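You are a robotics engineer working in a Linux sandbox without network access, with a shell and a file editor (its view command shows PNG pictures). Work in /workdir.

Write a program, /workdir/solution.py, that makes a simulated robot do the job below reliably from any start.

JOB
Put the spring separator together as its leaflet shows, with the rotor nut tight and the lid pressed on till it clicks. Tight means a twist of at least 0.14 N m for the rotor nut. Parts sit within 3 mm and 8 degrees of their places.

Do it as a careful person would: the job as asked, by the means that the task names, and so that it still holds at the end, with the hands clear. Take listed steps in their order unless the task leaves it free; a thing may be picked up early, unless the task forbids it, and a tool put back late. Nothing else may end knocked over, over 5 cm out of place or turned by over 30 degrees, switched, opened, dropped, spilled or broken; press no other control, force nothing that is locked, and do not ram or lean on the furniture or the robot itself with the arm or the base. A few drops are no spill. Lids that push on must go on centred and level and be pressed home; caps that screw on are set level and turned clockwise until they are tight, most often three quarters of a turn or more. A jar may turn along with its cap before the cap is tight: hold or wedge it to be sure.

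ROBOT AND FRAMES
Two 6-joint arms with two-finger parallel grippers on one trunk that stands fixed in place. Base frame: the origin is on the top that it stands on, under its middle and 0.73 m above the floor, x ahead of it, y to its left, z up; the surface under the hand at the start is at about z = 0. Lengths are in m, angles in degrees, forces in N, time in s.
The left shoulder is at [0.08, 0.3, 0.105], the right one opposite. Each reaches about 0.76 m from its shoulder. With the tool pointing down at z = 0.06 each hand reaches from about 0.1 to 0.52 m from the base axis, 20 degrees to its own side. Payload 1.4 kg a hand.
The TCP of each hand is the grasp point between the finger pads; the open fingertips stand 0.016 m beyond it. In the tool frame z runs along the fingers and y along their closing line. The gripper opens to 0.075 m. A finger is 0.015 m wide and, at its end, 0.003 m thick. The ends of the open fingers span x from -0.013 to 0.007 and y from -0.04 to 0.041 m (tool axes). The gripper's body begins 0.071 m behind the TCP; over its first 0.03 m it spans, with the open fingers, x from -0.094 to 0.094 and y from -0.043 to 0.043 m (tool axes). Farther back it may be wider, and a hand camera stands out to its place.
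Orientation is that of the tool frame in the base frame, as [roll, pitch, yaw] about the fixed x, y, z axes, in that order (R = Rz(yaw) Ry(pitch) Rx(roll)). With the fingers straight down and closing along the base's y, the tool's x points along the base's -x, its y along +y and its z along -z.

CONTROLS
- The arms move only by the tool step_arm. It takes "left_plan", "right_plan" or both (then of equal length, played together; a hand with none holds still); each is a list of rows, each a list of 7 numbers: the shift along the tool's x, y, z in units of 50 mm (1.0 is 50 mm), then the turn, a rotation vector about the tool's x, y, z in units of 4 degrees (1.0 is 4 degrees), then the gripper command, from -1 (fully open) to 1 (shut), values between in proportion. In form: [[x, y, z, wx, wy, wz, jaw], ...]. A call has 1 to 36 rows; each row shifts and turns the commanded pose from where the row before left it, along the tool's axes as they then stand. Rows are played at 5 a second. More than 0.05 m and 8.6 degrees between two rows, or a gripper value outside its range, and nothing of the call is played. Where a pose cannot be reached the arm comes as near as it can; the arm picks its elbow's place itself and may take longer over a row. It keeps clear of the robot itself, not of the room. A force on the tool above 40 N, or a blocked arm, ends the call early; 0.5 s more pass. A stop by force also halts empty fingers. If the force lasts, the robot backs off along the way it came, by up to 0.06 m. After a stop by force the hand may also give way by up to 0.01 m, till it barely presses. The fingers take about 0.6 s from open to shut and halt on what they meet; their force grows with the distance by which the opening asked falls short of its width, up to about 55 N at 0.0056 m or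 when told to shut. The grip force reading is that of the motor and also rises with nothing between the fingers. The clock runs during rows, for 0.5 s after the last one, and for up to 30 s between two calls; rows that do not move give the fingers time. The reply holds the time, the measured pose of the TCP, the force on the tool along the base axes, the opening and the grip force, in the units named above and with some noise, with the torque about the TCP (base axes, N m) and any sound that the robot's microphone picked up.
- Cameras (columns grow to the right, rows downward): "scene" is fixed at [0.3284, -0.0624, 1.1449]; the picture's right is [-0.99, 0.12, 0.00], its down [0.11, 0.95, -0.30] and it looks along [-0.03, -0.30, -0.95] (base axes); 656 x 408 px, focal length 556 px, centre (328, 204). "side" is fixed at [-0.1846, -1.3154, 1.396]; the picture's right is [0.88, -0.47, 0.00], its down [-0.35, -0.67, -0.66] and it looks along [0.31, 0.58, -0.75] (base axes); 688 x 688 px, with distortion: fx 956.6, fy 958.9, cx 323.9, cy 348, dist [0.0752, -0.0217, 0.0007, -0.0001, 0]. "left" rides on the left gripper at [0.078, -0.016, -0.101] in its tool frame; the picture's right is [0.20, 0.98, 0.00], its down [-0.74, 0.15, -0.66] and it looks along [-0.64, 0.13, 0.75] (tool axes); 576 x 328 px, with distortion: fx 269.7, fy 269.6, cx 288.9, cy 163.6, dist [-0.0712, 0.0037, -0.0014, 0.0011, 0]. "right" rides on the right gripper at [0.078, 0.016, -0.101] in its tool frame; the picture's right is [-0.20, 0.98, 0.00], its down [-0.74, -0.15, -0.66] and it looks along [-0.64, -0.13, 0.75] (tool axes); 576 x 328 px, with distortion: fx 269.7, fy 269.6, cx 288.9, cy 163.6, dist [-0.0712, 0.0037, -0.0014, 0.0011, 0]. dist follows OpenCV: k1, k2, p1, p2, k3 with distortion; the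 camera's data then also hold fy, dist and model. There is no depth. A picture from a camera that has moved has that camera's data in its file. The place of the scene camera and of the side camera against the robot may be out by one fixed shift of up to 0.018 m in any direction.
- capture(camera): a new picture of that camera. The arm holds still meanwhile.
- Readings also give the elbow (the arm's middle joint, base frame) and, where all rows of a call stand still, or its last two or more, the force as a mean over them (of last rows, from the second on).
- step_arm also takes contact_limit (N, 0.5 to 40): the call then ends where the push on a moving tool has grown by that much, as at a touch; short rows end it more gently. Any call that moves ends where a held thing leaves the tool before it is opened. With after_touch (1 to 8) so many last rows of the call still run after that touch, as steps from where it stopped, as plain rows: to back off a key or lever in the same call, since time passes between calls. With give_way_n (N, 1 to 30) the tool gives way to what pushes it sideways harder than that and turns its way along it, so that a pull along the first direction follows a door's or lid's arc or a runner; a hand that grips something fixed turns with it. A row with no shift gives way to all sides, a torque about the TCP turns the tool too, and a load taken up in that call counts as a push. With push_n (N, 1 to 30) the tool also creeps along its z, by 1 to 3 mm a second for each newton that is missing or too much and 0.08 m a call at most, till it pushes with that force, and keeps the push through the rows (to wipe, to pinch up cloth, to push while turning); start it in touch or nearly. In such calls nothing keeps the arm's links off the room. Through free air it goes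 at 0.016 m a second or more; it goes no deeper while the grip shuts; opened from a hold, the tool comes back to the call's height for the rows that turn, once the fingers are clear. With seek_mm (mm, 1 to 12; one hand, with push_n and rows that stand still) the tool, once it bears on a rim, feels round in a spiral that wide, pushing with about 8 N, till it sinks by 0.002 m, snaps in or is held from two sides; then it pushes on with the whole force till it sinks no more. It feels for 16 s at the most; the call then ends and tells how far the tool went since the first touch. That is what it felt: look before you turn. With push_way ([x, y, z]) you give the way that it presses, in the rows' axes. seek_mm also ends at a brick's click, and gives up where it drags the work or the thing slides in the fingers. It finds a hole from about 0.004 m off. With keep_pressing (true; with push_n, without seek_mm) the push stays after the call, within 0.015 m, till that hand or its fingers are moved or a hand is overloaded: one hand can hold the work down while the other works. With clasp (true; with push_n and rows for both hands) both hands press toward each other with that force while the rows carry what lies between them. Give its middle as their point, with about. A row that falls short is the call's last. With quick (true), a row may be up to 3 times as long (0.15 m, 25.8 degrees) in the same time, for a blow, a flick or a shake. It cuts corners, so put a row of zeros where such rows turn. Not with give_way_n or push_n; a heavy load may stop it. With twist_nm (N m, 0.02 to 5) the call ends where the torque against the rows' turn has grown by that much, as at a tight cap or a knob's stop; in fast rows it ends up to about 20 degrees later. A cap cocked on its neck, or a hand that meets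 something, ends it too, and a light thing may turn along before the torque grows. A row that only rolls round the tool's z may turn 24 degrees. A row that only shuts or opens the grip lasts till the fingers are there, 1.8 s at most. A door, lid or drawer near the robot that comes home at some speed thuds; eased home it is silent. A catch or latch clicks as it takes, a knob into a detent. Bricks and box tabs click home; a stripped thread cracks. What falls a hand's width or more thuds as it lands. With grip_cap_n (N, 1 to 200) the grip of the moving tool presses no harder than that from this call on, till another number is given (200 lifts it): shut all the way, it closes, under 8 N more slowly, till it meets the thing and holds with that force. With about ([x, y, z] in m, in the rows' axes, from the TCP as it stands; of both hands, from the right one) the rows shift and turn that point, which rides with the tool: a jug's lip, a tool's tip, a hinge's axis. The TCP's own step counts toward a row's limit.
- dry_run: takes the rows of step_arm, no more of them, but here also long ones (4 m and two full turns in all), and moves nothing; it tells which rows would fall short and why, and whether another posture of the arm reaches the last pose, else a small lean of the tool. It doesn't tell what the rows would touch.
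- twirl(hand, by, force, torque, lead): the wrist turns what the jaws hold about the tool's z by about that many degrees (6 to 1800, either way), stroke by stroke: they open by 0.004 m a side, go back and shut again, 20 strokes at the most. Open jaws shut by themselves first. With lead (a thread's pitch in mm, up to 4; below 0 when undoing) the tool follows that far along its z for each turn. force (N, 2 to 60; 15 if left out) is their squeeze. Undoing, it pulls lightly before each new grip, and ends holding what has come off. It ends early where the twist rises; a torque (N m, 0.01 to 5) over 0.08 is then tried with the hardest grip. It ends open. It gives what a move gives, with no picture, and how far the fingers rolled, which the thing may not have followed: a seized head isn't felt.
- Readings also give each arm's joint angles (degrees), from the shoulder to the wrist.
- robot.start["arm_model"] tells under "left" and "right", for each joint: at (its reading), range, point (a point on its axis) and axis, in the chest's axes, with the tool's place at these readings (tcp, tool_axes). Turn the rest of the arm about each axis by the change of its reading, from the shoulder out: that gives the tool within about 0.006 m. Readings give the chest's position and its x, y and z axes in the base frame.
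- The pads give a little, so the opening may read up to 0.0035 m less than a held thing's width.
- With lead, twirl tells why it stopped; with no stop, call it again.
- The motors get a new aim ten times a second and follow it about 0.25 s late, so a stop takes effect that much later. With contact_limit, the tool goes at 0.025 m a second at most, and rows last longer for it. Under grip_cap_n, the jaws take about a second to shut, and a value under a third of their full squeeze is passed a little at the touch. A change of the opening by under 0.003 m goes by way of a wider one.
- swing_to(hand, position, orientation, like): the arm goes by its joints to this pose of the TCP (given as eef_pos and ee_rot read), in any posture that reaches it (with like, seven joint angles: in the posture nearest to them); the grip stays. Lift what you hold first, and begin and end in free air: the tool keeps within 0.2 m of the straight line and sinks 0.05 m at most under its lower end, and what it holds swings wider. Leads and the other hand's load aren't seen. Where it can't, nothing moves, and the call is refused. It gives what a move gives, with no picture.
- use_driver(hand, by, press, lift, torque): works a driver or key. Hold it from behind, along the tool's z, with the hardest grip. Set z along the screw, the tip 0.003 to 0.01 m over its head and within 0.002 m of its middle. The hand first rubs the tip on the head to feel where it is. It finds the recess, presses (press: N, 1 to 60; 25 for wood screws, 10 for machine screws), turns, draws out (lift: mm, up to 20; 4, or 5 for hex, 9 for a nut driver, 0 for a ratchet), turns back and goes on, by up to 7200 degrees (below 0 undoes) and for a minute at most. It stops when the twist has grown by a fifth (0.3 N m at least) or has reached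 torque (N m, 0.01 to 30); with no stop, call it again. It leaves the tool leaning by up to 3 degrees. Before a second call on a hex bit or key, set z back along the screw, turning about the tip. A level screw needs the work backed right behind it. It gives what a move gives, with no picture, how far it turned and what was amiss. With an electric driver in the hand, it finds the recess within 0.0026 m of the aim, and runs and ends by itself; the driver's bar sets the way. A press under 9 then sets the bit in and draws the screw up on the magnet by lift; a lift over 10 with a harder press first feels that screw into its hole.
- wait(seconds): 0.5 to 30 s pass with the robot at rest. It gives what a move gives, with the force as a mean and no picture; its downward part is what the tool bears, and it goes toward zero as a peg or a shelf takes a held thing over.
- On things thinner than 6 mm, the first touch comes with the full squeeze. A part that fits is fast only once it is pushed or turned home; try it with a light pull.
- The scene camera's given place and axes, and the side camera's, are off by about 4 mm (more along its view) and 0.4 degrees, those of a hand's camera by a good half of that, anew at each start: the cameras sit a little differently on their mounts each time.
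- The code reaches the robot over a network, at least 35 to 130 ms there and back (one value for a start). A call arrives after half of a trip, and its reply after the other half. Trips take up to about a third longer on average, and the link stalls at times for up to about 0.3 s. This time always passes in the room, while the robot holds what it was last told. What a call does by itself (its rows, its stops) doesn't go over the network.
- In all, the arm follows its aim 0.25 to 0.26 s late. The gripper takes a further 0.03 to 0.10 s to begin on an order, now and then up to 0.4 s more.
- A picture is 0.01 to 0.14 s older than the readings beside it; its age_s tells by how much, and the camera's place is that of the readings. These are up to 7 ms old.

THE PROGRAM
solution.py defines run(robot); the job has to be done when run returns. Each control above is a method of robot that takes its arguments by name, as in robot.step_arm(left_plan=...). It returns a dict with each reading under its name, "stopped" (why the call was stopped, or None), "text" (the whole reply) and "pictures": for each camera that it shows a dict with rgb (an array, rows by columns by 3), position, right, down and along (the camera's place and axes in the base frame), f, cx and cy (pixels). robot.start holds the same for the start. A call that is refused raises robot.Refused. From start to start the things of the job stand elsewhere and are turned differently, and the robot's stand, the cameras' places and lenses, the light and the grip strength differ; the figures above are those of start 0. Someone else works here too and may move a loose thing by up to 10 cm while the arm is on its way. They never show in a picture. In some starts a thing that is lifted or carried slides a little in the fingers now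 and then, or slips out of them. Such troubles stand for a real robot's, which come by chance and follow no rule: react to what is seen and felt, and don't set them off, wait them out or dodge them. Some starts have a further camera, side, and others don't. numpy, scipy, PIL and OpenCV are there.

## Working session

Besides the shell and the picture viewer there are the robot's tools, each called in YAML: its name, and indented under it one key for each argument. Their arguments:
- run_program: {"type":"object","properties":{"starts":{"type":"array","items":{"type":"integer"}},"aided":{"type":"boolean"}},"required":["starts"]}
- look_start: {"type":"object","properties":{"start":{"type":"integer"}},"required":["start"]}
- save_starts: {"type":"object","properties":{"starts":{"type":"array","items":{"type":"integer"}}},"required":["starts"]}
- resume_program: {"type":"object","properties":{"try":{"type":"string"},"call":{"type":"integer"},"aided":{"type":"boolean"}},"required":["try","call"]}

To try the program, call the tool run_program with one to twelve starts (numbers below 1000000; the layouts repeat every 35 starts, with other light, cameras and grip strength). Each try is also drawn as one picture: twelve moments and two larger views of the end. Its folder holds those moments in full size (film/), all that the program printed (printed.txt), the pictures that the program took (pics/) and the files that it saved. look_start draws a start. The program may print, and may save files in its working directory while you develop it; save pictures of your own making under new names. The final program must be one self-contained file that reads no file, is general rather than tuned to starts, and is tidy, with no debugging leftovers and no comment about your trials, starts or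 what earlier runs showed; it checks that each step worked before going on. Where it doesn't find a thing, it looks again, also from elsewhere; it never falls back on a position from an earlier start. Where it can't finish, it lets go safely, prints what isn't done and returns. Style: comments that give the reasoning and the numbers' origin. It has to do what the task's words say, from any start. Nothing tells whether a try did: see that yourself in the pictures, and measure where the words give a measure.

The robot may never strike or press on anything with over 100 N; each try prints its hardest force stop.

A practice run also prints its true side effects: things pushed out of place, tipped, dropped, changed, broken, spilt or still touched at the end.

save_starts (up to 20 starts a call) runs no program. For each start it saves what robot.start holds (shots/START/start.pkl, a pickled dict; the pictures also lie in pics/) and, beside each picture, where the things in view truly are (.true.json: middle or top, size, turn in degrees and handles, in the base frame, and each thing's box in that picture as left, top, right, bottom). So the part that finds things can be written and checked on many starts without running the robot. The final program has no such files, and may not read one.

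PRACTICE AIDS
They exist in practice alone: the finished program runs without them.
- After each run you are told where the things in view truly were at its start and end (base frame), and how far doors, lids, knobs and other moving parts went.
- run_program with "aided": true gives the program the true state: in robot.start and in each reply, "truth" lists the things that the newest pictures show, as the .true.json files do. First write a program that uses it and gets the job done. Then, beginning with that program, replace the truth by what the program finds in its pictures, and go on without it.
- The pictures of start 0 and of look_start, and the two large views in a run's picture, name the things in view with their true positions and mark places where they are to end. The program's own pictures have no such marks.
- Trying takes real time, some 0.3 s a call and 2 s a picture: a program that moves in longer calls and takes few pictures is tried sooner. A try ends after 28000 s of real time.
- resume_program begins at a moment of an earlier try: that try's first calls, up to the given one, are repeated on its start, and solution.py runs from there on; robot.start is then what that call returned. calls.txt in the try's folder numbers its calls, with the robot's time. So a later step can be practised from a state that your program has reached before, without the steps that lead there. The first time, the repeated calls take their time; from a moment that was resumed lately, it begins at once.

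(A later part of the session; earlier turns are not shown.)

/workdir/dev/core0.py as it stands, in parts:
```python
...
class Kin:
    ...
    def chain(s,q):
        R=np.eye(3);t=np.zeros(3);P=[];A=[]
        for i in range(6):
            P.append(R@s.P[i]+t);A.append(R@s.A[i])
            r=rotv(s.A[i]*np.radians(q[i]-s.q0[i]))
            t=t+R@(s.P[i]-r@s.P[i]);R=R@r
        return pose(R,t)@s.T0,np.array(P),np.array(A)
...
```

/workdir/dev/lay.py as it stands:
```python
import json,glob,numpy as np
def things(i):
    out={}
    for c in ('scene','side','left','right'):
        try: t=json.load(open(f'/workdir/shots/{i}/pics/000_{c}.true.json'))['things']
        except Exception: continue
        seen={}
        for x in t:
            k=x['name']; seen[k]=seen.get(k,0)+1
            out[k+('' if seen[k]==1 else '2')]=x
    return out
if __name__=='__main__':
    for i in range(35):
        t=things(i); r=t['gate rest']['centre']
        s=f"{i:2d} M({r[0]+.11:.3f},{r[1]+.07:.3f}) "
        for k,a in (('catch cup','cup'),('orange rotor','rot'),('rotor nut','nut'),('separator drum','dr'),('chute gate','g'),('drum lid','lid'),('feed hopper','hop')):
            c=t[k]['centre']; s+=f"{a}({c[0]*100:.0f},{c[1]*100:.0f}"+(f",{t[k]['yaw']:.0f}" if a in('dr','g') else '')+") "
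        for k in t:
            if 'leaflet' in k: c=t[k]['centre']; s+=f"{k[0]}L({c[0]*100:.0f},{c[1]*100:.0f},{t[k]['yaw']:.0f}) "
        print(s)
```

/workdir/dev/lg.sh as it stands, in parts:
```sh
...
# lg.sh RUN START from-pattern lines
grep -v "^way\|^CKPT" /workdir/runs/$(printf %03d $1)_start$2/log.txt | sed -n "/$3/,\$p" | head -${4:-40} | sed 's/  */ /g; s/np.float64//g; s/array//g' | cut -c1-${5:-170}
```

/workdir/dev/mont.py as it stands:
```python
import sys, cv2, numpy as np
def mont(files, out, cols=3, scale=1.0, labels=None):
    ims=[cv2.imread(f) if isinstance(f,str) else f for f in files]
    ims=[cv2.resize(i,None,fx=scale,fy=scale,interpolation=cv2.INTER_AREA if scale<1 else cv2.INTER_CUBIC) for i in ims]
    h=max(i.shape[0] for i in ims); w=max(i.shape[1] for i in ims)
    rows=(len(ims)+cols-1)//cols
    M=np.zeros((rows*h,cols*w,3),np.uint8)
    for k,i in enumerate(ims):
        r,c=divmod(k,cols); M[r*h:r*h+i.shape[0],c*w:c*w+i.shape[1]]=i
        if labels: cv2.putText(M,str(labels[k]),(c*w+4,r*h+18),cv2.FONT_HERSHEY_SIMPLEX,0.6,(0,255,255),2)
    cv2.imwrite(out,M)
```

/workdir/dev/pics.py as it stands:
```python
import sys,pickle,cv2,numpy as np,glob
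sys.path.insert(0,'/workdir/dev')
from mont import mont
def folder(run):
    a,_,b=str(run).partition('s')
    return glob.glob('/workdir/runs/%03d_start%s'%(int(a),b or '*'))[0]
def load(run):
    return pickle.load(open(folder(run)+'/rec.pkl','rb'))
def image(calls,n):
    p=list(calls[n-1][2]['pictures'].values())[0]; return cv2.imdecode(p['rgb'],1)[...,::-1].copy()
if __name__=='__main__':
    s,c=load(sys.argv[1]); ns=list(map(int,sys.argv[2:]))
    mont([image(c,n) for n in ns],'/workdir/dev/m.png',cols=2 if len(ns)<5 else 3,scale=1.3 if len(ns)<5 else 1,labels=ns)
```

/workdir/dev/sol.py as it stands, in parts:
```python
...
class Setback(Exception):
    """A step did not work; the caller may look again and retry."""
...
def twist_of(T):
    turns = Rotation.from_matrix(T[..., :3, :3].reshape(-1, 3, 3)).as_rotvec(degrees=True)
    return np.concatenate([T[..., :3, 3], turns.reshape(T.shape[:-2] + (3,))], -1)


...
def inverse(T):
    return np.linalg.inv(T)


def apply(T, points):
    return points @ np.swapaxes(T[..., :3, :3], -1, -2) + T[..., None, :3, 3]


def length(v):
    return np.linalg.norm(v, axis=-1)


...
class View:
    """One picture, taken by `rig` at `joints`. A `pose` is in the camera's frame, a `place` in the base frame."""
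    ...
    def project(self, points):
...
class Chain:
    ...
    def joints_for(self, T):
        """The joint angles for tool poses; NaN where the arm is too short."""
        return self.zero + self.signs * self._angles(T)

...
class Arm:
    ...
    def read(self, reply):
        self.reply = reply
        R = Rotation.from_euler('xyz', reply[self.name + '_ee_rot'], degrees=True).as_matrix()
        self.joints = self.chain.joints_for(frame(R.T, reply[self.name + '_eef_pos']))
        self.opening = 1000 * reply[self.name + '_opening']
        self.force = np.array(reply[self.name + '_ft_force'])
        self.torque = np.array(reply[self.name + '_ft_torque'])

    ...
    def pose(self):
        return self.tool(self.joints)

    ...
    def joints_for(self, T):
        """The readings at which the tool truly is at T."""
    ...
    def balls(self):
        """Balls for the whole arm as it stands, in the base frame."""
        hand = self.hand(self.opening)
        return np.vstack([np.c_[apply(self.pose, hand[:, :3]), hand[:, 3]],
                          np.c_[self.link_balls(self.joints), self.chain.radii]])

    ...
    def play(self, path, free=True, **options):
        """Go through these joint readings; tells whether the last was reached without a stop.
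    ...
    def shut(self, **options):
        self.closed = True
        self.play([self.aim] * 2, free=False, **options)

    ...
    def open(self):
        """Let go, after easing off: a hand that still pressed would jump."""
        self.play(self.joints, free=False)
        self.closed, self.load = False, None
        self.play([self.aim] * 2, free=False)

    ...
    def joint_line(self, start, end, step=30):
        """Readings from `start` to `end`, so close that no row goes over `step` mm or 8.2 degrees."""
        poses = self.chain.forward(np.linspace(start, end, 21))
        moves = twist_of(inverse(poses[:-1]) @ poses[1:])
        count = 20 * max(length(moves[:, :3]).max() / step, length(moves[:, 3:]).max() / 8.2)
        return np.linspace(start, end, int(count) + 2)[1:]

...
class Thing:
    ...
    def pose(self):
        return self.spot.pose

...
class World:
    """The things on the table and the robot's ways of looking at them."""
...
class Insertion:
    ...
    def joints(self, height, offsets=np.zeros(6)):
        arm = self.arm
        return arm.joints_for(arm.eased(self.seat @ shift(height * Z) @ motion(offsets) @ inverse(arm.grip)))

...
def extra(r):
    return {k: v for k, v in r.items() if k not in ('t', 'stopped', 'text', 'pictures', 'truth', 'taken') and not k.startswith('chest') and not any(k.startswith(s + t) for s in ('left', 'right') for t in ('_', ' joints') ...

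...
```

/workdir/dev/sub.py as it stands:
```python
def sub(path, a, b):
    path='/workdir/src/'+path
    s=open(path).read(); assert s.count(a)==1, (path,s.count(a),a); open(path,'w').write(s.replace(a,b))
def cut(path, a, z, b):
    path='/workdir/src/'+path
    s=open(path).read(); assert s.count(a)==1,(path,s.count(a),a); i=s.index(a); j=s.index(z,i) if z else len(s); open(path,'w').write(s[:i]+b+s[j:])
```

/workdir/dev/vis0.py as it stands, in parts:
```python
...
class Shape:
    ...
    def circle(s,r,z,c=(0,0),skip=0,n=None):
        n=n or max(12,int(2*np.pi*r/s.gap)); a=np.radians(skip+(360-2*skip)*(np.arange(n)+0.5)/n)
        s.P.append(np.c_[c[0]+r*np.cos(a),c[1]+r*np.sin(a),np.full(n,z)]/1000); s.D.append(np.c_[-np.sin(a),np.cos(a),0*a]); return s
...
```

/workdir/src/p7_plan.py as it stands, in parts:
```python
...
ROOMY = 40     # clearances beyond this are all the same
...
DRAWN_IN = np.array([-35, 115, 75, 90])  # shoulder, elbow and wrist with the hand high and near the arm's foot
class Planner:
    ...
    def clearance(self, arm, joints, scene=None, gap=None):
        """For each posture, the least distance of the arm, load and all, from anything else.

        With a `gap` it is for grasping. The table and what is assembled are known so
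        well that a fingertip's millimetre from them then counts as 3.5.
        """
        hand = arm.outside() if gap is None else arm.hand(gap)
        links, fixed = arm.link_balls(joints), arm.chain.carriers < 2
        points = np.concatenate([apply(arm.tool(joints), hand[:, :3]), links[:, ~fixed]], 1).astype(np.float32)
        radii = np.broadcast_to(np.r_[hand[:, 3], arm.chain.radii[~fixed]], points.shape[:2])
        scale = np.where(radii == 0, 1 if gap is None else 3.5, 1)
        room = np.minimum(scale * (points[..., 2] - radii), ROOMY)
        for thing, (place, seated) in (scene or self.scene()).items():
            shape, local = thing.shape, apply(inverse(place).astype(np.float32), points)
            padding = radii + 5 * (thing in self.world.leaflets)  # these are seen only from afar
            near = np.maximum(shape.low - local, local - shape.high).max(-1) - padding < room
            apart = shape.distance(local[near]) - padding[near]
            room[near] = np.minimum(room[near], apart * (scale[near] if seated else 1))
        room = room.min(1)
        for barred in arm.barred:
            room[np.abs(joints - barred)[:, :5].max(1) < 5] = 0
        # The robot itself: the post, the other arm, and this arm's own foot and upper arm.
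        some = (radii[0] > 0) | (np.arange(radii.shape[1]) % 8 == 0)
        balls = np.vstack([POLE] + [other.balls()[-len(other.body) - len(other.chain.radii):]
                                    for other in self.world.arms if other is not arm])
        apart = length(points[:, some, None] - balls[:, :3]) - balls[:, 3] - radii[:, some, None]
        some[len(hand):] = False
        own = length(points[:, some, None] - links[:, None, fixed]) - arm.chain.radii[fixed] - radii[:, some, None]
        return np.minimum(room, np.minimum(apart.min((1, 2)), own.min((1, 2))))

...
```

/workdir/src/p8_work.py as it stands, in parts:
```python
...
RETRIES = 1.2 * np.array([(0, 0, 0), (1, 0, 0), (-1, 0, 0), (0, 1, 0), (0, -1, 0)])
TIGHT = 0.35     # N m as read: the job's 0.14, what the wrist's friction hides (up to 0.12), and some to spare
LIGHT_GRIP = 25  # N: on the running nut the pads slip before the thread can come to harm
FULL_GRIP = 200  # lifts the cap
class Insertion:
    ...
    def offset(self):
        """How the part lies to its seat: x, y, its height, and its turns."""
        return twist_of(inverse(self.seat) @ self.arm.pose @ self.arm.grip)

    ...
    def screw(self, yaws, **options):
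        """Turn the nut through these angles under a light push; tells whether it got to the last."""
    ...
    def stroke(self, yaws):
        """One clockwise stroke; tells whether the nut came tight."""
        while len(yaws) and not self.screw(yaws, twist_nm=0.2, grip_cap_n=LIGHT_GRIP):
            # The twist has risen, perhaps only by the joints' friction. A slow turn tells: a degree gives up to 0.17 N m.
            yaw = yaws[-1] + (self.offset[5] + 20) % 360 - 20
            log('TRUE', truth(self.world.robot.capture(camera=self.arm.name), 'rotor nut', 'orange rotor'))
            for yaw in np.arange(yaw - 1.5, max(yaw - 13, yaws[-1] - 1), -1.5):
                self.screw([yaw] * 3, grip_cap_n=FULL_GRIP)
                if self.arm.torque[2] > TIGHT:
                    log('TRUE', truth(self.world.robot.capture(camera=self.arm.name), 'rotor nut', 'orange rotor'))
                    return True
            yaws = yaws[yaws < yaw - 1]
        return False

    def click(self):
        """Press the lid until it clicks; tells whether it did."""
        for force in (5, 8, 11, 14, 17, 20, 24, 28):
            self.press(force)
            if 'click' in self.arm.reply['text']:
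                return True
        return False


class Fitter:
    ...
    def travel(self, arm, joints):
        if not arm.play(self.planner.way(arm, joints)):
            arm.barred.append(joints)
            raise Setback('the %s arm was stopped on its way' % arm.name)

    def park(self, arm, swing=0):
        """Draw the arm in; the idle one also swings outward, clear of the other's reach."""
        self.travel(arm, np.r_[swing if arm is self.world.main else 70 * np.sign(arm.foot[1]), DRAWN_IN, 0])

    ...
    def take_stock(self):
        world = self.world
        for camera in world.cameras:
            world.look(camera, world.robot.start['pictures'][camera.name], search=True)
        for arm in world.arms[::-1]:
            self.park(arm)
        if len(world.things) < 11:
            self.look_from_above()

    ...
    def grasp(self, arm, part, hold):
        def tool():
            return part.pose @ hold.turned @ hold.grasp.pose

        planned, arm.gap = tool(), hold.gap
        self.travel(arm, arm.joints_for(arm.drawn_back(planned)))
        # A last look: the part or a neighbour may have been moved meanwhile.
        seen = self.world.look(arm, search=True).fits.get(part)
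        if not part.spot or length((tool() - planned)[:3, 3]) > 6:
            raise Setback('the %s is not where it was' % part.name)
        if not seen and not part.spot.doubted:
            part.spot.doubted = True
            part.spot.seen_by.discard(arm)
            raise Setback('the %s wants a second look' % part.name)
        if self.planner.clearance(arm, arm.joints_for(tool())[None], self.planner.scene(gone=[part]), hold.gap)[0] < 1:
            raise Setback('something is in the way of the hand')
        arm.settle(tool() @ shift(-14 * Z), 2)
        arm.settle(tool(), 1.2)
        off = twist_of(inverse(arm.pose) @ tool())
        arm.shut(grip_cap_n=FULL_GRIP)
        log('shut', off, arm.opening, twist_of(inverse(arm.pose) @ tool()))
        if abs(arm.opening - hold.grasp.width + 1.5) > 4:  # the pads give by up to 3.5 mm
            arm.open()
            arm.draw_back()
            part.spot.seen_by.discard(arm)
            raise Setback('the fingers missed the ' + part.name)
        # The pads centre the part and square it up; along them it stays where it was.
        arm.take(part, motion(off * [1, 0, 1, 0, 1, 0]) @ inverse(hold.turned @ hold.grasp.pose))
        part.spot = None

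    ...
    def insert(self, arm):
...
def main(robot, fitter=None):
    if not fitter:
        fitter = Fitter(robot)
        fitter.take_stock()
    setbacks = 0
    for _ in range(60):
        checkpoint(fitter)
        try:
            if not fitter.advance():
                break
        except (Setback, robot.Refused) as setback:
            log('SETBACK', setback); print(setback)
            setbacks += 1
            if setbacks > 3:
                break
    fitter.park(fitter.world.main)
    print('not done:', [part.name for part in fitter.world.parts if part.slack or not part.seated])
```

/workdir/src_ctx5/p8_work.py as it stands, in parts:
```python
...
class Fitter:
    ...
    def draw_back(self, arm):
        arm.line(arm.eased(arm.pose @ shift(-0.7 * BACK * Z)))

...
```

```bash
cd /workdir; grep -v "^way\|^CKPT\|^look\|^\[" runs/019_start4/log.txt | sed -n '/rotor nut seat/,$p' | sed 's/  */ /g; s/np.float64//g; s/array//g; s/; the commanded pose.*open/ open/' | cut -c1-165 | head -90
```

```text
ERRAND right rotor nut seat w 24.2 gap 40.2 down 0.99 t 119.3
shut [ 0.54 -0.15 -0.14 -0.06 0.09 -0.04] 23.8 [ 0.19 -0.45 -0.59 -0.06 0.09 -0.04]
 load rotor nut merit 0.66 share 0.47 chi 1.8 off anchor [ 0.11 -0.63 0.09 0.03 0.18 0.13] open 23.8
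 load rotor nut merit 0.60 share 0.46 chi 2.0 off anchor [ 0.19 -0.64 0.11 0.05 0.43 0.13] open 23.8
 hover 28.0 [ 1.23 -0.44 26.26 -0.5 0.01 -0.33] F [-1.6 -1.5 -1.5] M [-0.01 -0.03 -0.03] lag [-0.03 0.15 -0.08 0.06 0.06 0.07] open 23.8
 hover 17.0 [ 0.44 -0.08 15.96 -0.27 0.22 -0.04] F [4. 2.2 0.9] M [-0.04 0.03 -0.02] lag [-0.03 0.11 -0.09 0.08 -0.03 -0.02] open 23.8
 load rotor nut merit 0.62 share 0.46 chi 1.4 off anchor [ 0.16 -0.57 0.07 -0.27 0.13 0.21] open 23.8
 hover 13.5 [-1.02 0.63 13.26 0.11 -0.2 -0.1 ] F [4. 3.2 2.1] M [0.01 0.04 0.04] lag [ 0.08 -0.05 0.09 -0.11 0.04 0.11] open 23.8
 hover 12.0 [ 0.35 -0.28 11.48 0.03 0.07 0.03] F [-4.4 -2.5 -2.8] M [-0.03 -0.02 0.03] lag [-0.03 -0.01 0.05 -0.03 -0.02 -0.04] open 23.8
 down [ 0.38 1.12 5.87 0.19 -0.25 0.19] F [ 2. 0.7 -0.8] M [-0.23 0.26 0.01] lag [ 0.09 -0.03 -0.04 -0.2 0.14 -0.1 ] open 23.8
 twist -136 [ 0.9 0.06 4.85 0.14 -0.02 0.76] F [-3.9 -2.3 -2. ] M [-0.01 -0.25 0.06] lag [ 0.13 -0.51 -0.39 -0.15 0.24 -0.65] open 24.1
seated rotor nut [ 0.9 0.06 4.85 0.14 -0.02 0.76]
released rotor nut [0. 0.4 4.98 0.26 0.19 0.01]
tighten 248 8 -1.0
 twist 8 [ 0.84 0.41 1.51 -0.64 0.1 0.14] F [-5.6 -4. 0.8] M [ 0.04 -0.23 0.09] lag [-0.34 -0.02 -0.91 0.31 0.15 -0.49] open 23.8
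 twist 8 [ 1.12 0.29 0.93 -0.24 0.11 0.24] F [3.5 1. 2.9] M [ 0.02 -0.08 0.11] lag [-0.3 -0.43 -0.41 -0.16 0.29 -0.54] open 23.5
 twist 8 [ 0.03 0.46 1.61 -0.15 0.4 0.55] F [1.4 0.3 3.2] M [-0.11 -0.04 0.09] lag [-0.28 -0.46 -0.33 -0.42 0.05 -0.83] open 23.5
 twist 8 [-0.29 0.55 0.42 0.05 0.51 0.25] F [2. 1.2 2.7] M [-0.15 -0.02 0.11] lag [-0.24 -0.69 0.01 -0.76 0.02 -0.49] open 23.8
 twist 8 [-0.03 0.43 2.2 -0.54 0.31 -0.15] F [4.1 1.5 4.4] M [-0.11 -0.04 0.12] lag [-0.28 -0.16 -0.69 0.05 -0.01 -0.13] open 23.5
 twist 8 [ 0.16 0.25 1.52 -0.15 0.21 0.44] F [7.3 3.1 4.2] M [-0.09 0.16 0.1 ] lag [-0.19 -0.46 -0.4 -0.27 0.22 -0.63] open 23.8
 twist 8 [-0.23 0.45 1.9 -0.54 0.31 -0.25] F [5.8 2.2 4.3] M [-0.06 0. 0.07] lag [-0.25 -0.16 -0.77 0.12 -0.02 0. ] open 23.8
 twist 8 [ 0.26 0.2 1.02 -0.24 0.21 0.14] F [4.3 1.4 4.3] M [-0.08 -0.1 0.08] lag [-0.21 -0.43 -0.46 -0.15 0.18 -0.36] open 23.8
 twist 8 [ 1.76 0.35 0.05 -0.04 -0.41 1.33] F [6. 0.9 3.8] M [ 0. -0.03 0.33] lag [-0.15 -0.31 -0.55 -0.15 0.85 -1.49] open 23.8
 twist 8 [2.67 0.01 1.54 0.05 0.09 1.44] F [ 0.7 -2.2 1.9] M [ 0.03 -0.08 0.33] lag [-0.51 -0.71 0.01 -0.57 0.41 -1.95] open 23.8
 twist 8 [ 1.98 0.35 -0.55 0.15 -0.1 1.04] F [5.6 0.4 3.4] M [ 0. -0.02 0.29] lag [-0.29 -0.67 0.08 -0.71 0.62 -1.33] open 23.8
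 twist 8 [ 2.48 0.3 0.44 -0.15 -0.11 1.44] F [ 2.7 -0.3 2.5] M [-0.03 -0.12 0.27] lag [-0.43 -0.37 -0.36 -0.27 0.53 -1.87] open 23.8
 twist 8 [ 2.63 0.3 -0.56 -0.05 0.09 1.24] F [-1.6 -4. -0.2] M [ 0.08 -0.03 0.32] lag [-0.53 -0.58 0.05 -0.64 0.39 -1.77] open 23.8
 twist 8 [ 2.43 0.64 -0.76 -0.15 -0.12 1.84] F [ 3.4 -0.8 2.5] M [-0.02 -0.12 0.31] lag [-0.46 -0.23 -0.48 -0.29 0.54 -2.3 ] open 23.8
 twist 8 [ 2.53 0.41 -0.45 -0.14 -0.21 1.34] F [6.5 1.5 4.3] M [0.02 0.08 0.3 ] lag [-0.39 -0.34 -0.36 -0.28 0.63 -1.73] open 23.8
tightened [ 0.31 0.38 0.15 -0.18 -0.23 0.01]
SETBACK the nut does not come tight
tighten 248 8 -1.0
 twist 8 [ 3.2 0.18 -0.1 -0.36 -0.59 1.25] F [5.8 2.3 4.7] M [-0.04 -0.18 0.38] lag [-0.33 -0.11 -0.58 0.06 0.9 -1.58] open 23.8
REPLY stopped in row 24 (right hand): the held thing left the tool open 0.0
SETBACK the rotor nut slipped out
search scene rotor nut [0.22 0.17 0.16] [ 312. -200. -0.]
 track gate rest share 0.20 merit 0.22 chi 0.1
search side rotor nut [0.17] [ 322. -196. -0.]
search right rotor nut [0.25 0.22 0.22] [540. 431. 0.]
search seat rotor nut merit 0.61 share 1.00
tighten 248 8 -1.0
 twist 8 [ 2.16 0.43 0.33 -0.14 -0.69 1.55] F [-2.5 -2.4 0.3] M [-0.01 -0.13 0.34] lag [-0.11 -0.09 -0.81 0.09 1.07 -1.66] open 23.8
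 twist 8 [ 2.66 0.28 0. -0.26 0. 1.46] F [-1.8 -4.2 0.7] M [ 0.09 -0.07 0.31] lag [-0.54 -0.32 -0.41 -0.21 0.4 -2. ] open 23.8
 twist 8 [ 2.3 0.52 0.32 0.04 -0.09 1.36] F [2.8 1. 3.2] M [-0.06 0.03 0.25] lag [-0.39 -0.51 -0.18 -0.51 0.57 -1.75] open 23.8
 twist 8 [ 1.69 0.43 -0. -0.26 -0.1 1.76] F [-1.2 -3.5 2.2] M [ 0.08 -0.11 0.31] lag [-0.36 -0.13 -0.52 -0.26 0.49 -2.12] open 23.8
 twist 8 [ 1.8 0.39 0.51 -0.06 -0.2 1.96] F [2.4 0.4 2.3] M [ 0. -0.12 0.31] lag [-0.29 -0.27 -0.56 -0.23 0.64 -2.25] open 23.8
 twist 8 [ 2.73 0.39 -0.09 -0.26 -0.2 1.56] F [ 1.7 -0.5 2.3] M [-0.03 -0.15 0.29] lag [-0.46 -0.22 -0.57 -0.08 0.58 -2.02] open 23.8
 twist 8 [ 1.31 0.3 1.41 -0.15 -0.29 1.36] F [ 2.8 -0.6 2.9] M [-0.09 0.01 0.31] lag [-0.16 -0.21 -0.62 -0.11 0.69 -1.52] open 23.8
 twist 8 [ 2.48 0.44 1.31 -0.25 -0.4 1.75] F [2.7 0.4 2.6] M [ 0.01 -0.11 0.3 ] lag [-0.33 -0.09 -0.8 0.08 0.76 -2.09] open 23.8
 twist 8 [ 2.11 0.33 1.7 -0.36 -0.2 1.36] F [-0.7 -1.9 0.5] M [ 0.01 -0.16 0.27] lag [-0.37 -0.12 -0.7 0.04 0.54 -1.73] open 23.8
 twist 8 [ 2.33 0.42 0. -0.36 -0.2 1.66] F [ 1.1 -1.5 0.7] M [ 0.03 -0.09 0.34] lag [-0.42 -0.07 -0.72 0.01 0.54 -2.08] open 23.8
 twist 8 [ 2.83 0.57 0.31 -0.26 -0.1 1.46] F [ 3.5 -0.5 2.8] M [-0.02 -0.12 0.28] lag [-0.53 -0.24 -0.59 -0.07 0.48 -1.99] open 23.8
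 twist 8 [ 2.25 0.66 1.92 -0.16 -0.19 1.26] F [6.1 2.8 5.2] M [-0.05 0.01 0.24] lag [-0.37 -0.27 -0.62 -0.09 0.6 -1.64] open 23.8
 twist 8 [ 2.72 0.51 0.61 -0.07 0.21 1.37] F [6.2 1.8 4.8] M [-0.02 -0.03 0.28] lag [-0.62 -0.55 -0.09 -0.55 0.27 -1.99] open 23.8
REPLY stopped in row 13 (right hand): the held thing left the tool open 0.3
SETBACK the rotor nut slipped out
```

```bash
cd /workdir; grep -v "^way\|^CKPT\|hover" runs/019_start12/log.txt | sed -n '/ERRAND right rotor seat/,$p' | sed 's/  */ /g; s/np.float64//g; s/array//g; s/; the commanded pose.*open/ open/' | cut -c1-165 | head -80
```

```text
ERRAND right rotor seat w 20 gap 36 down 0.97 t 67.4
[39]
 track base share 0.22 merit 0.34 chi 32.0
 track rotor share 0.97 merit 0.00 chi 64.0
look right r nut 0.60 drum 0.49
search right rotor [0.67] [214. 161. -0.]
SETBACK the rotor is not where it was
ERRAND right rotor seat w 20 gap 36 down 0.87 t 73.5
[41]
 track rotor share 1.00 merit 0.56 chi 102.2
look right rotor 0.56
SETBACK the rotor is not where it was
ERRAND right rotor seat w 20 gap 36 down 0.87 t 79.0
[43]
look right rotor 0.67
REPLY None {'right hand out of reach, approached as far as the arm can': 'row 1 (row 1: the arm would meet the other arm; short by 0.004 m and 0.0 degrees)'} open 35
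REPLY None {'right hand out of reach, approached as far as the arm can': 'row 1 (row 1: the arm would meet the other arm; short by 0.006 m and 0.0 degrees)'} open 35
REPLY None {'right hand out of reach, approached as far as the arm can': 'row 1 (row 1: the arm would meet the other arm; short by 0.006 m and 0.0 degrees)'} open 35
REPLY None {'right hand out of reach, approached as far as the arm can': 'row 1 (row 1: the arm would meet the other arm; short by 0.006 m and 0.0 degrees)'} open 35
REPLY None {'right hand out of reach, approached as far as the arm can': 'row 1 (row 1: the arm would meet the other arm; short by 0.005 m and 0.0 degrees)'} open 35
REPLY None {'right hand out of reach, approached as far as the arm can': 'row 1 (row 1: the arm would meet the other arm; short by 0.007 m and 0.0 degrees)'} open 35
REPLY None {'right hand out of reach, approached as far as the arm can': 'row 1 (row 1: the arm would meet the other arm; short by 0.005 m and 0.0 degrees)'} open 35
REPLY None {'right hand out of reach, approached as far as the arm can': 'row 1 (row 1: the arm would meet the other arm; short by 0.006 m and 0.0 degrees)'} open 35
REPLY None {'right hand out of reach, approached as far as the arm can': 'row 1 (row 1: the arm would meet the other arm; short by 0.006 m and 0.0 degrees)'} open 35
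REPLY None {'right hand out of reach, approached as far as the arm can': 'row 1 (row 1: the arm would meet the other arm; short by 0.006 m and 0.0 degrees)'} open 35
REPLY None {'right hand out of reach, approached as far as the arm can': 'row 1 (row 1: the arm would meet the other arm; short by 0.006 m and 0.0 degrees)'} open 35
REPLY None {'right hand out of reach, approached as far as the arm can': 'row 1 (row 1: the arm would meet the other arm; short by 0.006 m and 0.0 degrees)'} open 35
shut [-2.59 1.63 29.47 0.27 0.01 -0.01] 0.0 [-2.73 1.38 29.45 0.37 0.01 -0.01]
SETBACK the fingers missed the rotor
ERRAND right rotor seat w 20 gap 36 down 0.87 t 96.2
[61]
look right rotor 0.64
ERRAND right rotor seat w 20 gap 36 down 0.87 t 98.7
[63]
look right rotor 0.62
REPLY None {'right hand out of reach, approached as far as the arm can': 'row 2 (row 2: the arm would meet the other arm; short by 0.005 m and 0.0 degrees)'} open 36
REPLY None {'right hand out of reach, approached as far as the arm can': 'row 1 (row 1: the arm would meet the other arm; short by 0.005 m and 0.0 degrees)'} open 36
REPLY None {'right hand out of reach, approached as far as the arm can': 'row 1 (row 1: the arm would meet the other arm; short by 0.005 m and 0.0 degrees)'} open 36
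REPLY None {'right hand out of reach, approached as far as the arm can': 'row 1 (row 1: the arm would meet the other arm; short by 0.005 m and 0.0 degrees)'} open 36
REPLY None {'right hand out of reach, approached as far as the arm can': 'row 1 (row 1: the arm would meet the other arm; short by 0.004 m and 0.0 degrees)'} open 36
REPLY None {'right hand out of reach, approached as far as the arm can': 'row 1 (row 1: the arm would meet the other arm; short by 0.005 m and 0.0 degrees)'} open 36
shut [ 0.08 -0.02 9.82 0.08 -0.01 0.31] 18.700000000000003 [-0.98 0.34 7.51 -0.18 -0.03 -0.12]
[77]
look right 
 load rotor merit 0.55 share 0.74 chi 23.6 off anchor [-1.63 0.67 -1.26 -0.17 0.04 -0.14] open 18.7
[79]
look right base 0.48 drum 0.45
 load rotor merit 0.58 share 0.74 chi 23.1 off anchor [-1.6 0.71 -1.23 -0.03 0.24 -0.09] open 18.7
[82]
look right base 0.55 drum 0.41
 load rotor merit 0.61 share 0.74 chi 22.2 off anchor [-1.6 0.7 -1.19 -0.16 0.4 -0.03] open 18.7
 down [-0.52 -0.8 31.41 -0.1 0.13 -0.16] F [ 1.2 0.7 -0.6] M [-0.03 0. -0.02] lag [ 0.11 -0.05 0.08 -0.05 -0. 0.31] open 18.7
[88]
look right base 0.49 h cup 0.72 r nut 0.65 drum 0.41
 load rotor merit 0.57 share 0.74 chi 23.9 off anchor [-1.59 0.69 -1.29 -0.1 0.4 -0.05] open 18.7
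 down [-0.76 -0.76 18.14 0.02 0.15 -0.07] F [1.3 1. 2.2] M [-0.07 0.02 -0.01] lag [ 0.16 -0.11 -0. -0.01 0.05 0.25] open 18.7
 press 2.5 [ 0. -0.29 -1.04 -0.15 -0.12 0.17] F [-1.3 -1.4 0.8] M [ 0.03 -0.01 -0.02] lag [-0.01 -0.42 -0.53 -0.39 -0.05 -0.17] open 18.7
seated rotor [ 0. -0.29 -1.04 -0.15 -0.12 0.17]
[99]
look right base 0.43 h cup 0.82 rotor 0.61 r nut 0.67 drum 0.47
released rotor [-0.99 -0.06 -0.24 0.28 -0.03 0.45]
ERRAND right rotor nut seat w 24.2 gap 40.2 down 1.00 t 136.5
[101]
look right base 0.41 rotor 0.78 r nut 0.64 drum 0.59 lid 0.60
shut [-0.15 0.35 -0.07 -0.11 0.09 0.08] 23.8 [-0.5 -0.25 -0.34 -0.01 -0.11 0.09]
REPLY stopped in row 1 (right hand): the held thing left the tool open 0.0
SETBACK the rotor nut slipped out
```

```bash
cd /workdir/dev; cat held.py | head -40; cat > t18.py <<'EOF'
from util import *
import glob
for run in sorted(glob.glob('/workdir/runs/01[6-9]_start*')):
    start,calls=pickle.load(open(run+'/rec.pkl','rb'))
    import types
    try: w=World(types.SimpleNamespace(start=start))
    except Exception as e: print(run,e); continue
    last=None
    for i,c in enumerate(calls):
        if isinstance(c[2],dict) and any('out of reach' in k for k in c[2]):
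            txt=[v for k,v in c[2].items() if 'out of reach' in k][0][:70]
            for a in w.arms: a.read(c[2])
            if last is not None and np.abs(last-w.arms[0].joints).max()<3: continue
            last=w.arms[0].joints
            A,B=w.arms[0].balls(),w.arms[1].balls()
            d=length(A[:,None,:3]-B[:,:3])-A[:,None,3]-B[:,3]; k=np.unravel_index(d.argmin(),d.shape)
            print(run[-11:],i,txt,w.arms[0].joints.round(),w.arms[1].joints.round(),'d %.0f'%d.min(),k[0]-len(A),k[1]-len(B),A[k[0]].round(),B[k[1]].round())
EOF
python3 t18.py
```

```text
from util import *
from pics import load,image,folder
import sol,glob; sol.VERBOSE=False
class R: pass
def state(run,n):
    s,c=load(run); R.start=s; w=World(R); S=pickle.load(open(folder(run)+'/states.pkl','rb'))[n]
    everything=[w.base,w.rest]+w.leaflets+w.parts
    for r,e in zip(w.arms+w.cameras,S['errors']): r.errors=e
    for t,p in zip(everything,S['poses']):
        if p: t.spot=Spot(p[0],SEATED if p[1] else STANDING); t.seated=p[1]
    for a,(q,o,l,g) in zip(w.arms,S['arms']): a.joints,a.opening,a.load,a.grip=q,o,l and everything[l],g; a.aim=a.chain.forward(q)
    name,p=list(c[n-1][2]['pictures'].items())[0]; p=dict(p); p['rgb']=cv2.imdecode(p['rgb'],1)
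    rig=[r for r in w.arms+w.cameras if r.name==name][0]
    v=w.view(rig,p); v.truth={t['name']:t for t in c[n-1][2].get('truth',[])}
    return w,rig,v
def crop(view,items,box,k):
    im=draw(view,items,scale=k,mask=False); x0,y0,x1,y1=box; return im[y0*k:y1*k,x0*k:x1*k]
/017_start2 277 row 1 (row 1: joint 4 at its end (1 is at the shoulder); short by 0.00 [ 34.  23.  76.  85.  75. -92.] [ 70. -35. 115.  75.  90.  -0.] d 191 -45 -308 [313. -54. 217.  15.] [195. 108. 263.   0.]
/017_start2 318 row 1 (row 1: joint 4 at its end (1 is at the shoulder); short by 0.00 [ 34.  24.  75.  85.  74. -86.] [ 70. -35. 115.  75.  90.   0.] d 189 -44 -308 [298. -62. 218.  15.] [193. 108. 263.   0.]
/017_start4 142 row 1 (row 1: joint 4 at its end (1 is at the shoulder); short by 0.00 [  38.   21.   79.   85.   81. -111.] [ 69. -35. 115.  75.  89.  -0.] d 164 -47 -308 [314. -16. 212.  15.] [194. 107. 263.   0.]
/017_start4 148 row 31 (row 31: joint 4, 6 at its end (1 is at the shoulder); short by [  38.   19.   80.   84.   81. -116.] [ 70. -35. 115.  75.  89.  -0.] d 165 -47 -308 [308. -21. 212.  15.] [194. 107. 263.   0.]
/017_start4 174 row 1 (row 1: joint 4 at its end (1 is at the shoulder); short by 0.00 [  38.   20.   79.   85.   81. -113.] [ 70. -35. 115.  75.  89.  -0.] d 164 -47 -308 [312. -18. 214.  15.] [194. 107. 262.   0.]
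019_start12 43 row 1 (row 1: the arm would meet the other arm; short by 0.004 m and 0 [ 65.  40.  67.  55.  63. -56.] [ 69. -35. 115.  75.  89.  -1.] d 5 -44 -432 [173. 165. 164.  15.] [154. 160. 171.   0.]
019_start12 68 row 2 (row 2: the arm would meet the other arm; short by 0.005 m and 0 [ 66.  47.  57.  65.  60. -72.] [ 69. -35. 115.  75.  90.  -0.] d 5 -7 -286 [231.  89. 281.  38.] [197. 114. 273.   0.]
```

View /workdir/runs/019_start12/film.png

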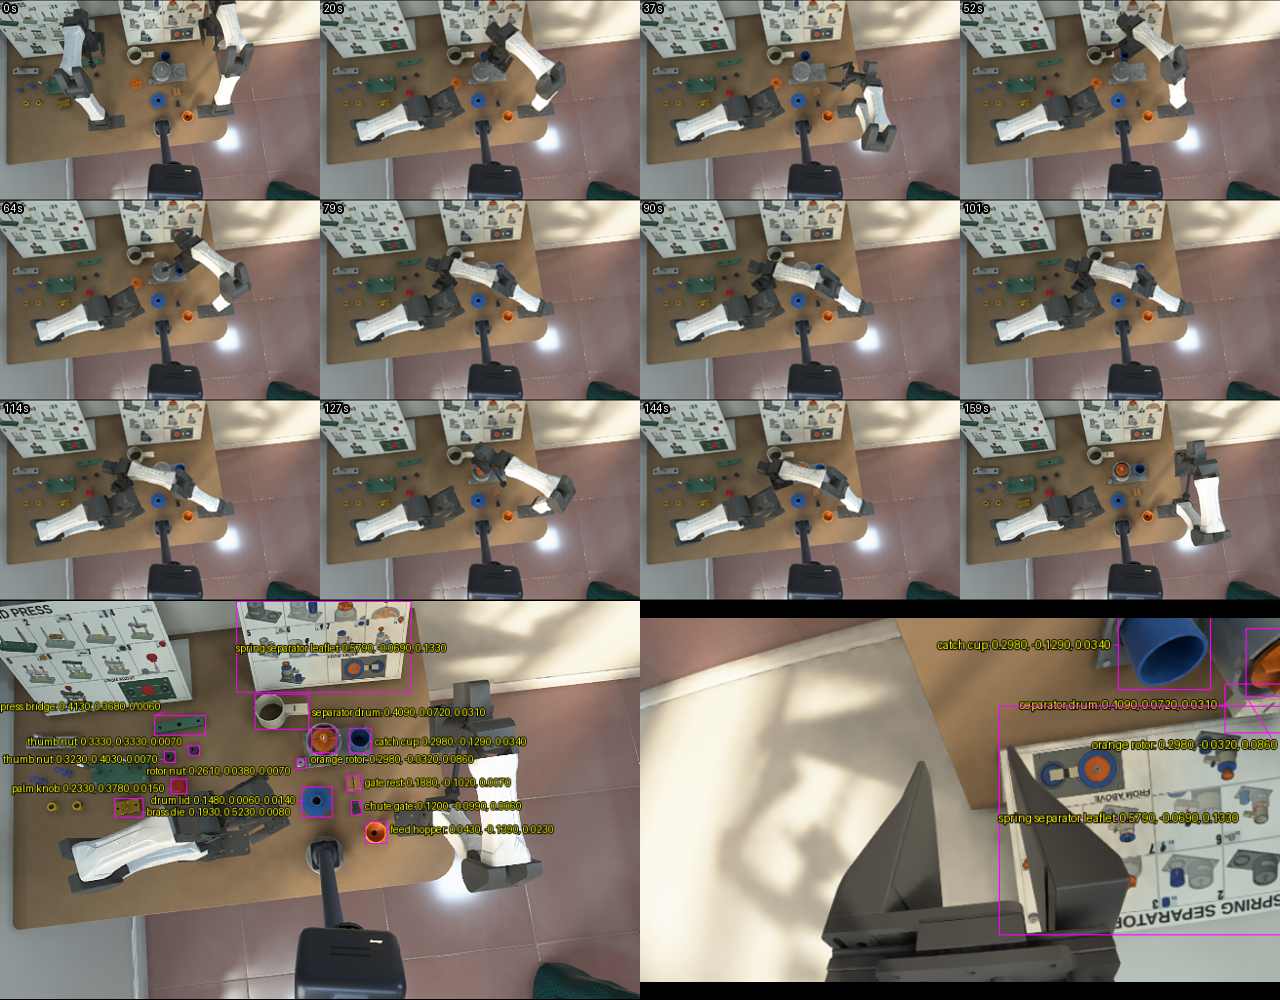

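```bash
cd /workdir/dev; python3 - <<'EOF'
from util import *
import json,glob
seen={}
for i in range(35):
    for f in glob.glob(f'/workdir/shots/{i}/pics/*.true.json'):
        for t in json.load(open(f)) if isinstance(json.load(open(f)),list) else json.load(open(f)).get('things',[]):
            seen.setdefault(t['name'],t)
for n,t in seen.items(): print(n,{k:v for k,v in t.items() if k in('centre','top','size')})
EOF
```

```text
catch cup {'centre': [0.354, -0.258, 0.028], 'size': [0.055, 0.055, 0.055]}
orange rotor {'centre': [0.219, -0.215, 0.013], 'size': [0.064, 0.064, 0.026]}
separator drum {'centre': [0.46, -0.164, 0.031], 'size': [0.144, 0.08, 0.062]}
chute gate {'centre': [0.439, -0.363, 0.006], 'size': [0.012, 0.022, 0.037]}
feed hopper {'centre': [0.401, -0.587, 0.023], 'size': [0.056, 0.056, 0.046]}
rotor nut {'centre': [0.157, -0.422, 0.007], 'size': [0.025, 0.025, 0.014]}
drum lid {'centre': [0.188, -0.567, 0.014], 'size': [0.084, 0.084, 0.027]}
return spring {'centre': [0.358, 0.338, 0.025], 'size': [0.019, 0.019, 0.05]}
press ram {'centre': [0.448, 0.373, 0.045], 'size': [0.14, 0.032, 0.089]}
brass die {'centre': [0.243, 0.173, 0.008], 'size': [0.068, 0.036, 0.016]}
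hand press leaflet {'centre': [0.632, 0.188, 0.133], 'size': [0.42, 0.193, 0.265]}
thumb nut {'centre': [0.373, 0.053, 0.007], 'size': [0.028, 0.028, 0.014]}
gate rest {'centre': [0.238, -0.452, 0.007], 'size': [0.04, 0.036, 0.014]}
press bridge {'centre': [0.463, 0.018, 0.006], 'size': [0.14, 0.028, 0.012]}
palm knob {'centre': [0.283, 0.028, 0.015], 'size': [0.04, 0.04, 0.029]}
spring separator leaflet {'centre': [0.632, -0.122, 0.133], 'size': [0.42, 0.193, 0.265]}
```

View /workdir/start0/pics/000_left.png

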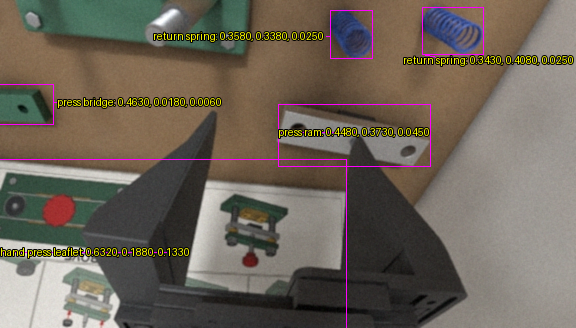

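```bash
cd /workdir/dev; python3 - <<'EOF'
from util import *
s=pickle.load(open('/workdir/shots/0/start.pkl','rb'))
import types
w=World(types.SimpleNamespace(start=s))
ims=[]
for cam in w.cameras:
    v=View(s['pictures'][cam.name],cam,np.zeros(6))
    c=v.project(apply(v.from_base,np.array([[343,173,70.]])))[0].astype(int)
    im=cv2.resize(s['pictures'][cam.name]['rgb'],None,fx=4,fy=4,interpolation=cv2.INTER_CUBIC)
    for y in (123,223):
      for z in (0,50,100,150):
        p=(v.project(apply(v.from_base,np.array([[343,y,z*1.]])))[0]+0.5)*4
        cv2.circle(im,tuple(p.astype(int)),3,(255,0,255),-1)
    im=cv2.copyMakeBorder(im,300,300,300,300,0)
    ims.append(im[c[1]*4:c[1]*4+600,c[0]*4:c[0]*4+600])
cv2.imwrite('/tmp/a.png',np.hstack(ims)[...,::-1])
EOF
```

```text
Traceback (most recent call last):
  File "<stdin>", line 16, in <module>
ValueError: all the input array dimensions except for the concatenation axis must match exactly, but along dimension 0, the array at index 0 has size 148 and the array at index 1 has size 600
```

View /tmp/a.png

```text
The path /tmp/a.png does not exist. Please provide a valid path.
```

```bash
cd /workdir/dev; python3 - <<'EOF'
from util import *
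import types
ims=[]
for i,dy in ((0,0),(4,300)):
  s=pickle.load(open(f'/workdir/shots/{i}/start.pkl','rb'))
  w=World(types.SimpleNamespace(start=s))
  for cam in w.cameras:
    v=View(s['pictures'][cam.name],cam,np.zeros(6))
    c=v.project(apply(v.from_base,np.array([[343,173+dy,70.]])))[0].astype(int)
    im=cv2.resize(s['pictures'][cam.name]['rgb'],None,fx=4,fy=4,interpolation=cv2.INTER_CUBIC)
    for y in (123,223):
      for z in (0,50,100,150):
        p=(v.project(apply(v.from_base,np.array([[343,y+dy,z*1.]])))[0]+0.5)*4
        cv2.circle(im,tuple(p.astype(int)),3,(255,0,255),-1)
    im=cv2.copyMakeBorder(im,1250,1250,1250,1250,0)
    ims.append(im[1000+c[1]*4:c[1]*4+1500,1050+c[0]*4:c[0]*4+1450])
cv2.imwrite('/tmp/a.png',np.hstack(ims)[...,::-1])
EOF
```

```text
(no output)
```

View /tmp/a.png

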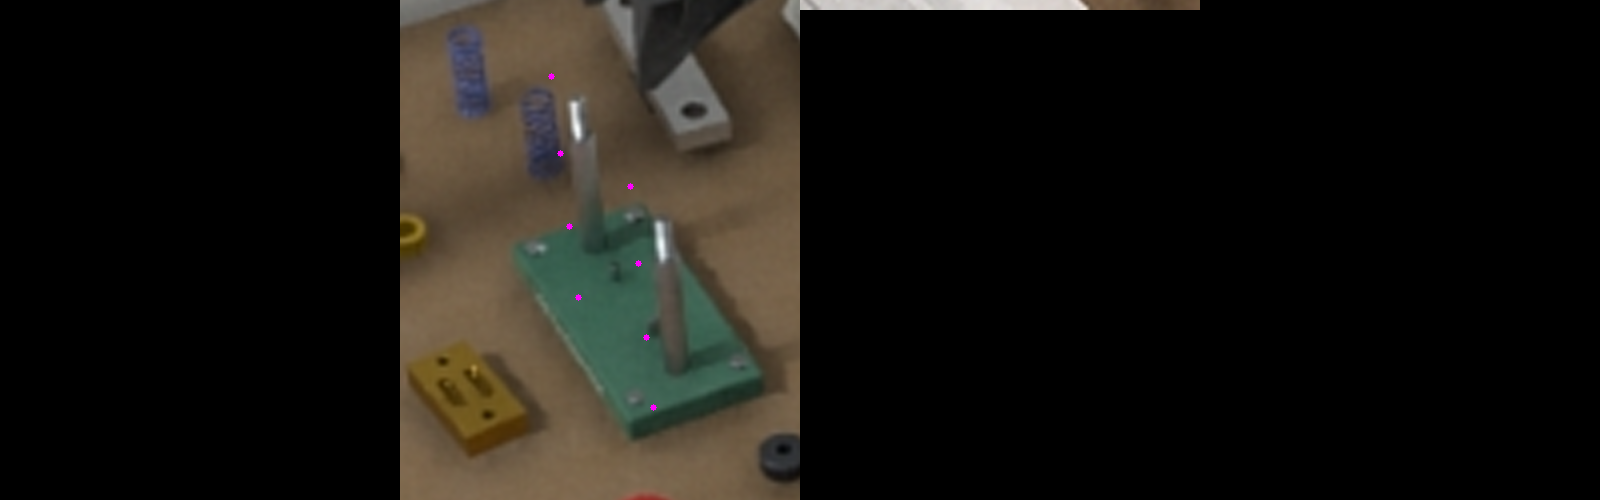

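```bash
cd /workdir; python3 - <<'EOF'
import sys; sys.path.insert(0,'/workdir/dev')
from sub import *
sub('p8_work.py', "        self.travel(arm, np.r_[swing if arm is self.world.main else 70 * np.sign(arm.foot[1]), DRAWN_IN, 0])",
 """        outward = 70 * np.sign(arm.foot[1]) * arm.chain.signs[0]
        self.travel(arm, np.r_[swing if arm is self.world.main else outward, DRAWN_IN, 0])""")
sub('p8_work.py', """        for arm in world.arms[::-1]:
            self.park(arm)
""", """        for arm in world.arms[::-1]:
            arm.play(arm.joint_line(arm.aim, arm.aim - [0, 20, 0, 0, 0, 0]))  # first up, from whatever it starts beside
            self.park(arm)
""")
sub('p7_plan.py', """        room = np.minimum(scale * (points[..., 2] - radii), ROOMY)
""", """        # Another kit stands from about half a metre left of the base, with posts 120 mm tall.
        base = self.world.base
        floor = 125 * (points[..., 1] + radii > base.pose[1, 3] + 450) if base.spot else 0
        room = np.minimum(scale * (points[..., 2] - radii - floor), ROOMY)
""")
cut('p8_work.py', "        while len(yaws) and not self.screw(", "    def click(self):", '''        while len(yaws) > 2:  # the last two steps are kept for the test
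            if self.screw(yaws[:-2], twist_nm=0.12, grip_cap_n=LIGHT_GRIP) and self.arm.torque[2] < TIGHT / 2:
                break
            # The twist has risen, perhaps only by the joints' friction. A slow turn with the full grip tells.
            reached = yaws[-3] + (self.offset[5] + 20) % 360 - 20
            for yaw in reached - 1.2 * np.arange(1, 8):  # a step adds up to 0.2 N m
                self.screw([yaw] * 3, grip_cap_n=FULL_GRIP)
                if self.arm.torque[2] > TIGHT:
                    return True
            yaws = yaws[yaws < yaw - 1]
        return False

''')
sub('p8_work.py', "TIGHT = 0.35     # N m as read", "TIGHT = 0.32     # N m as read")
sub('p8_work.py', """        off = twist_of(inverse(arm.pose) @ tool())
        arm.shut(""", """        off = twist_of(inverse(arm.pose) @ tool())
        if length(off[:3]) > 3.5:
            arm.barred.append(arm.joints_for(tool()))
            arm.draw_back()
            raise Setback('the hand does not get to the ' + part.name)
        arm.shut(""")
sub('p8_work.py', "if setbacks > 3:", "if setbacks > 5:")
EOF
for s in 4 2 1; do grep -B3 -m1 "^tighten" runs/019_start$s/log.txt | grep CKPT; done
cat > dev/res.py <<'EOF'
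RESUME = ('/workdir/runs/%s', %s)
EOF
cat > dev/resume.sh <<'EOF'
#!/bin/bash
# resume.sh FOLDER N [extra.py]
cd /workdir; echo "RESUME = ('/workdir/runs/$1', $2)" > /tmp/res.py; [ -n "$3" ] && cat $3 >> /tmp/res.py; dev/build.sh /tmp/res.py
EOF
chmod +x dev/resume.sh; rm dev/res.py; dev/build.sh; cd dev;  export OMP_NUM_THREADS=1 OPENBLAS_NUM_THREADS=1; timeout 500 python3 mock.py 10 11 14 16 28
```

```text
CKPT 92
CKPT 110
CKPT 101
there is no clear way for the right arm
there is no clear way for the right arm
there is no clear way for the right arm
there is no clear way for the right arm
not done: []
10 calls 210 t 419.0 cpu 48 | catcup rotsea rotnut dru[17> drusea drusea drusea drusea drusea chugat> chugat lidsea hopsea | ['tighten 256 16 -1.0']
there is no clear way for the left arm
there is no way to grasp the chute gate
there is no way to grasp the chute gate
there is no way to grasp the chute gate
there is no way to grasp the chute gate
there is no way to grasp the chute gate
not done: ['chute gate', 'lid', 'hopper']
11 calls 154 t 333.0 cpu 367 | hop[14> catcup rotsea rotnut drusea chugatL> chugatL> | ['tighten 248 16 -1.0']
```

```bash
cd /workdir; mkdir -p /tmp/m1 && cp dev/*.py /tmp/m1/ && cd /tmp/m1 && export OMP_NUM_THREADS=1 OPENBLAS_NUM_THREADS=1 && (for i in $(seq 0 34); do timeout 200 nice python3 mock.py $i 2>&1 | cut -c1-230 || echo "$i timeout"; done > /tmp/mock.txt 2>&1 &) ; head -5 /workdir/dev/util.py
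```

```text
import sys,pickle,time; sys.path.insert(0,'/workdir/dev')
from sol import *
from mont import mont
from lay import things as true_things
np.set_printoptions(linewidth=200,suppress=True,precision=2)
```

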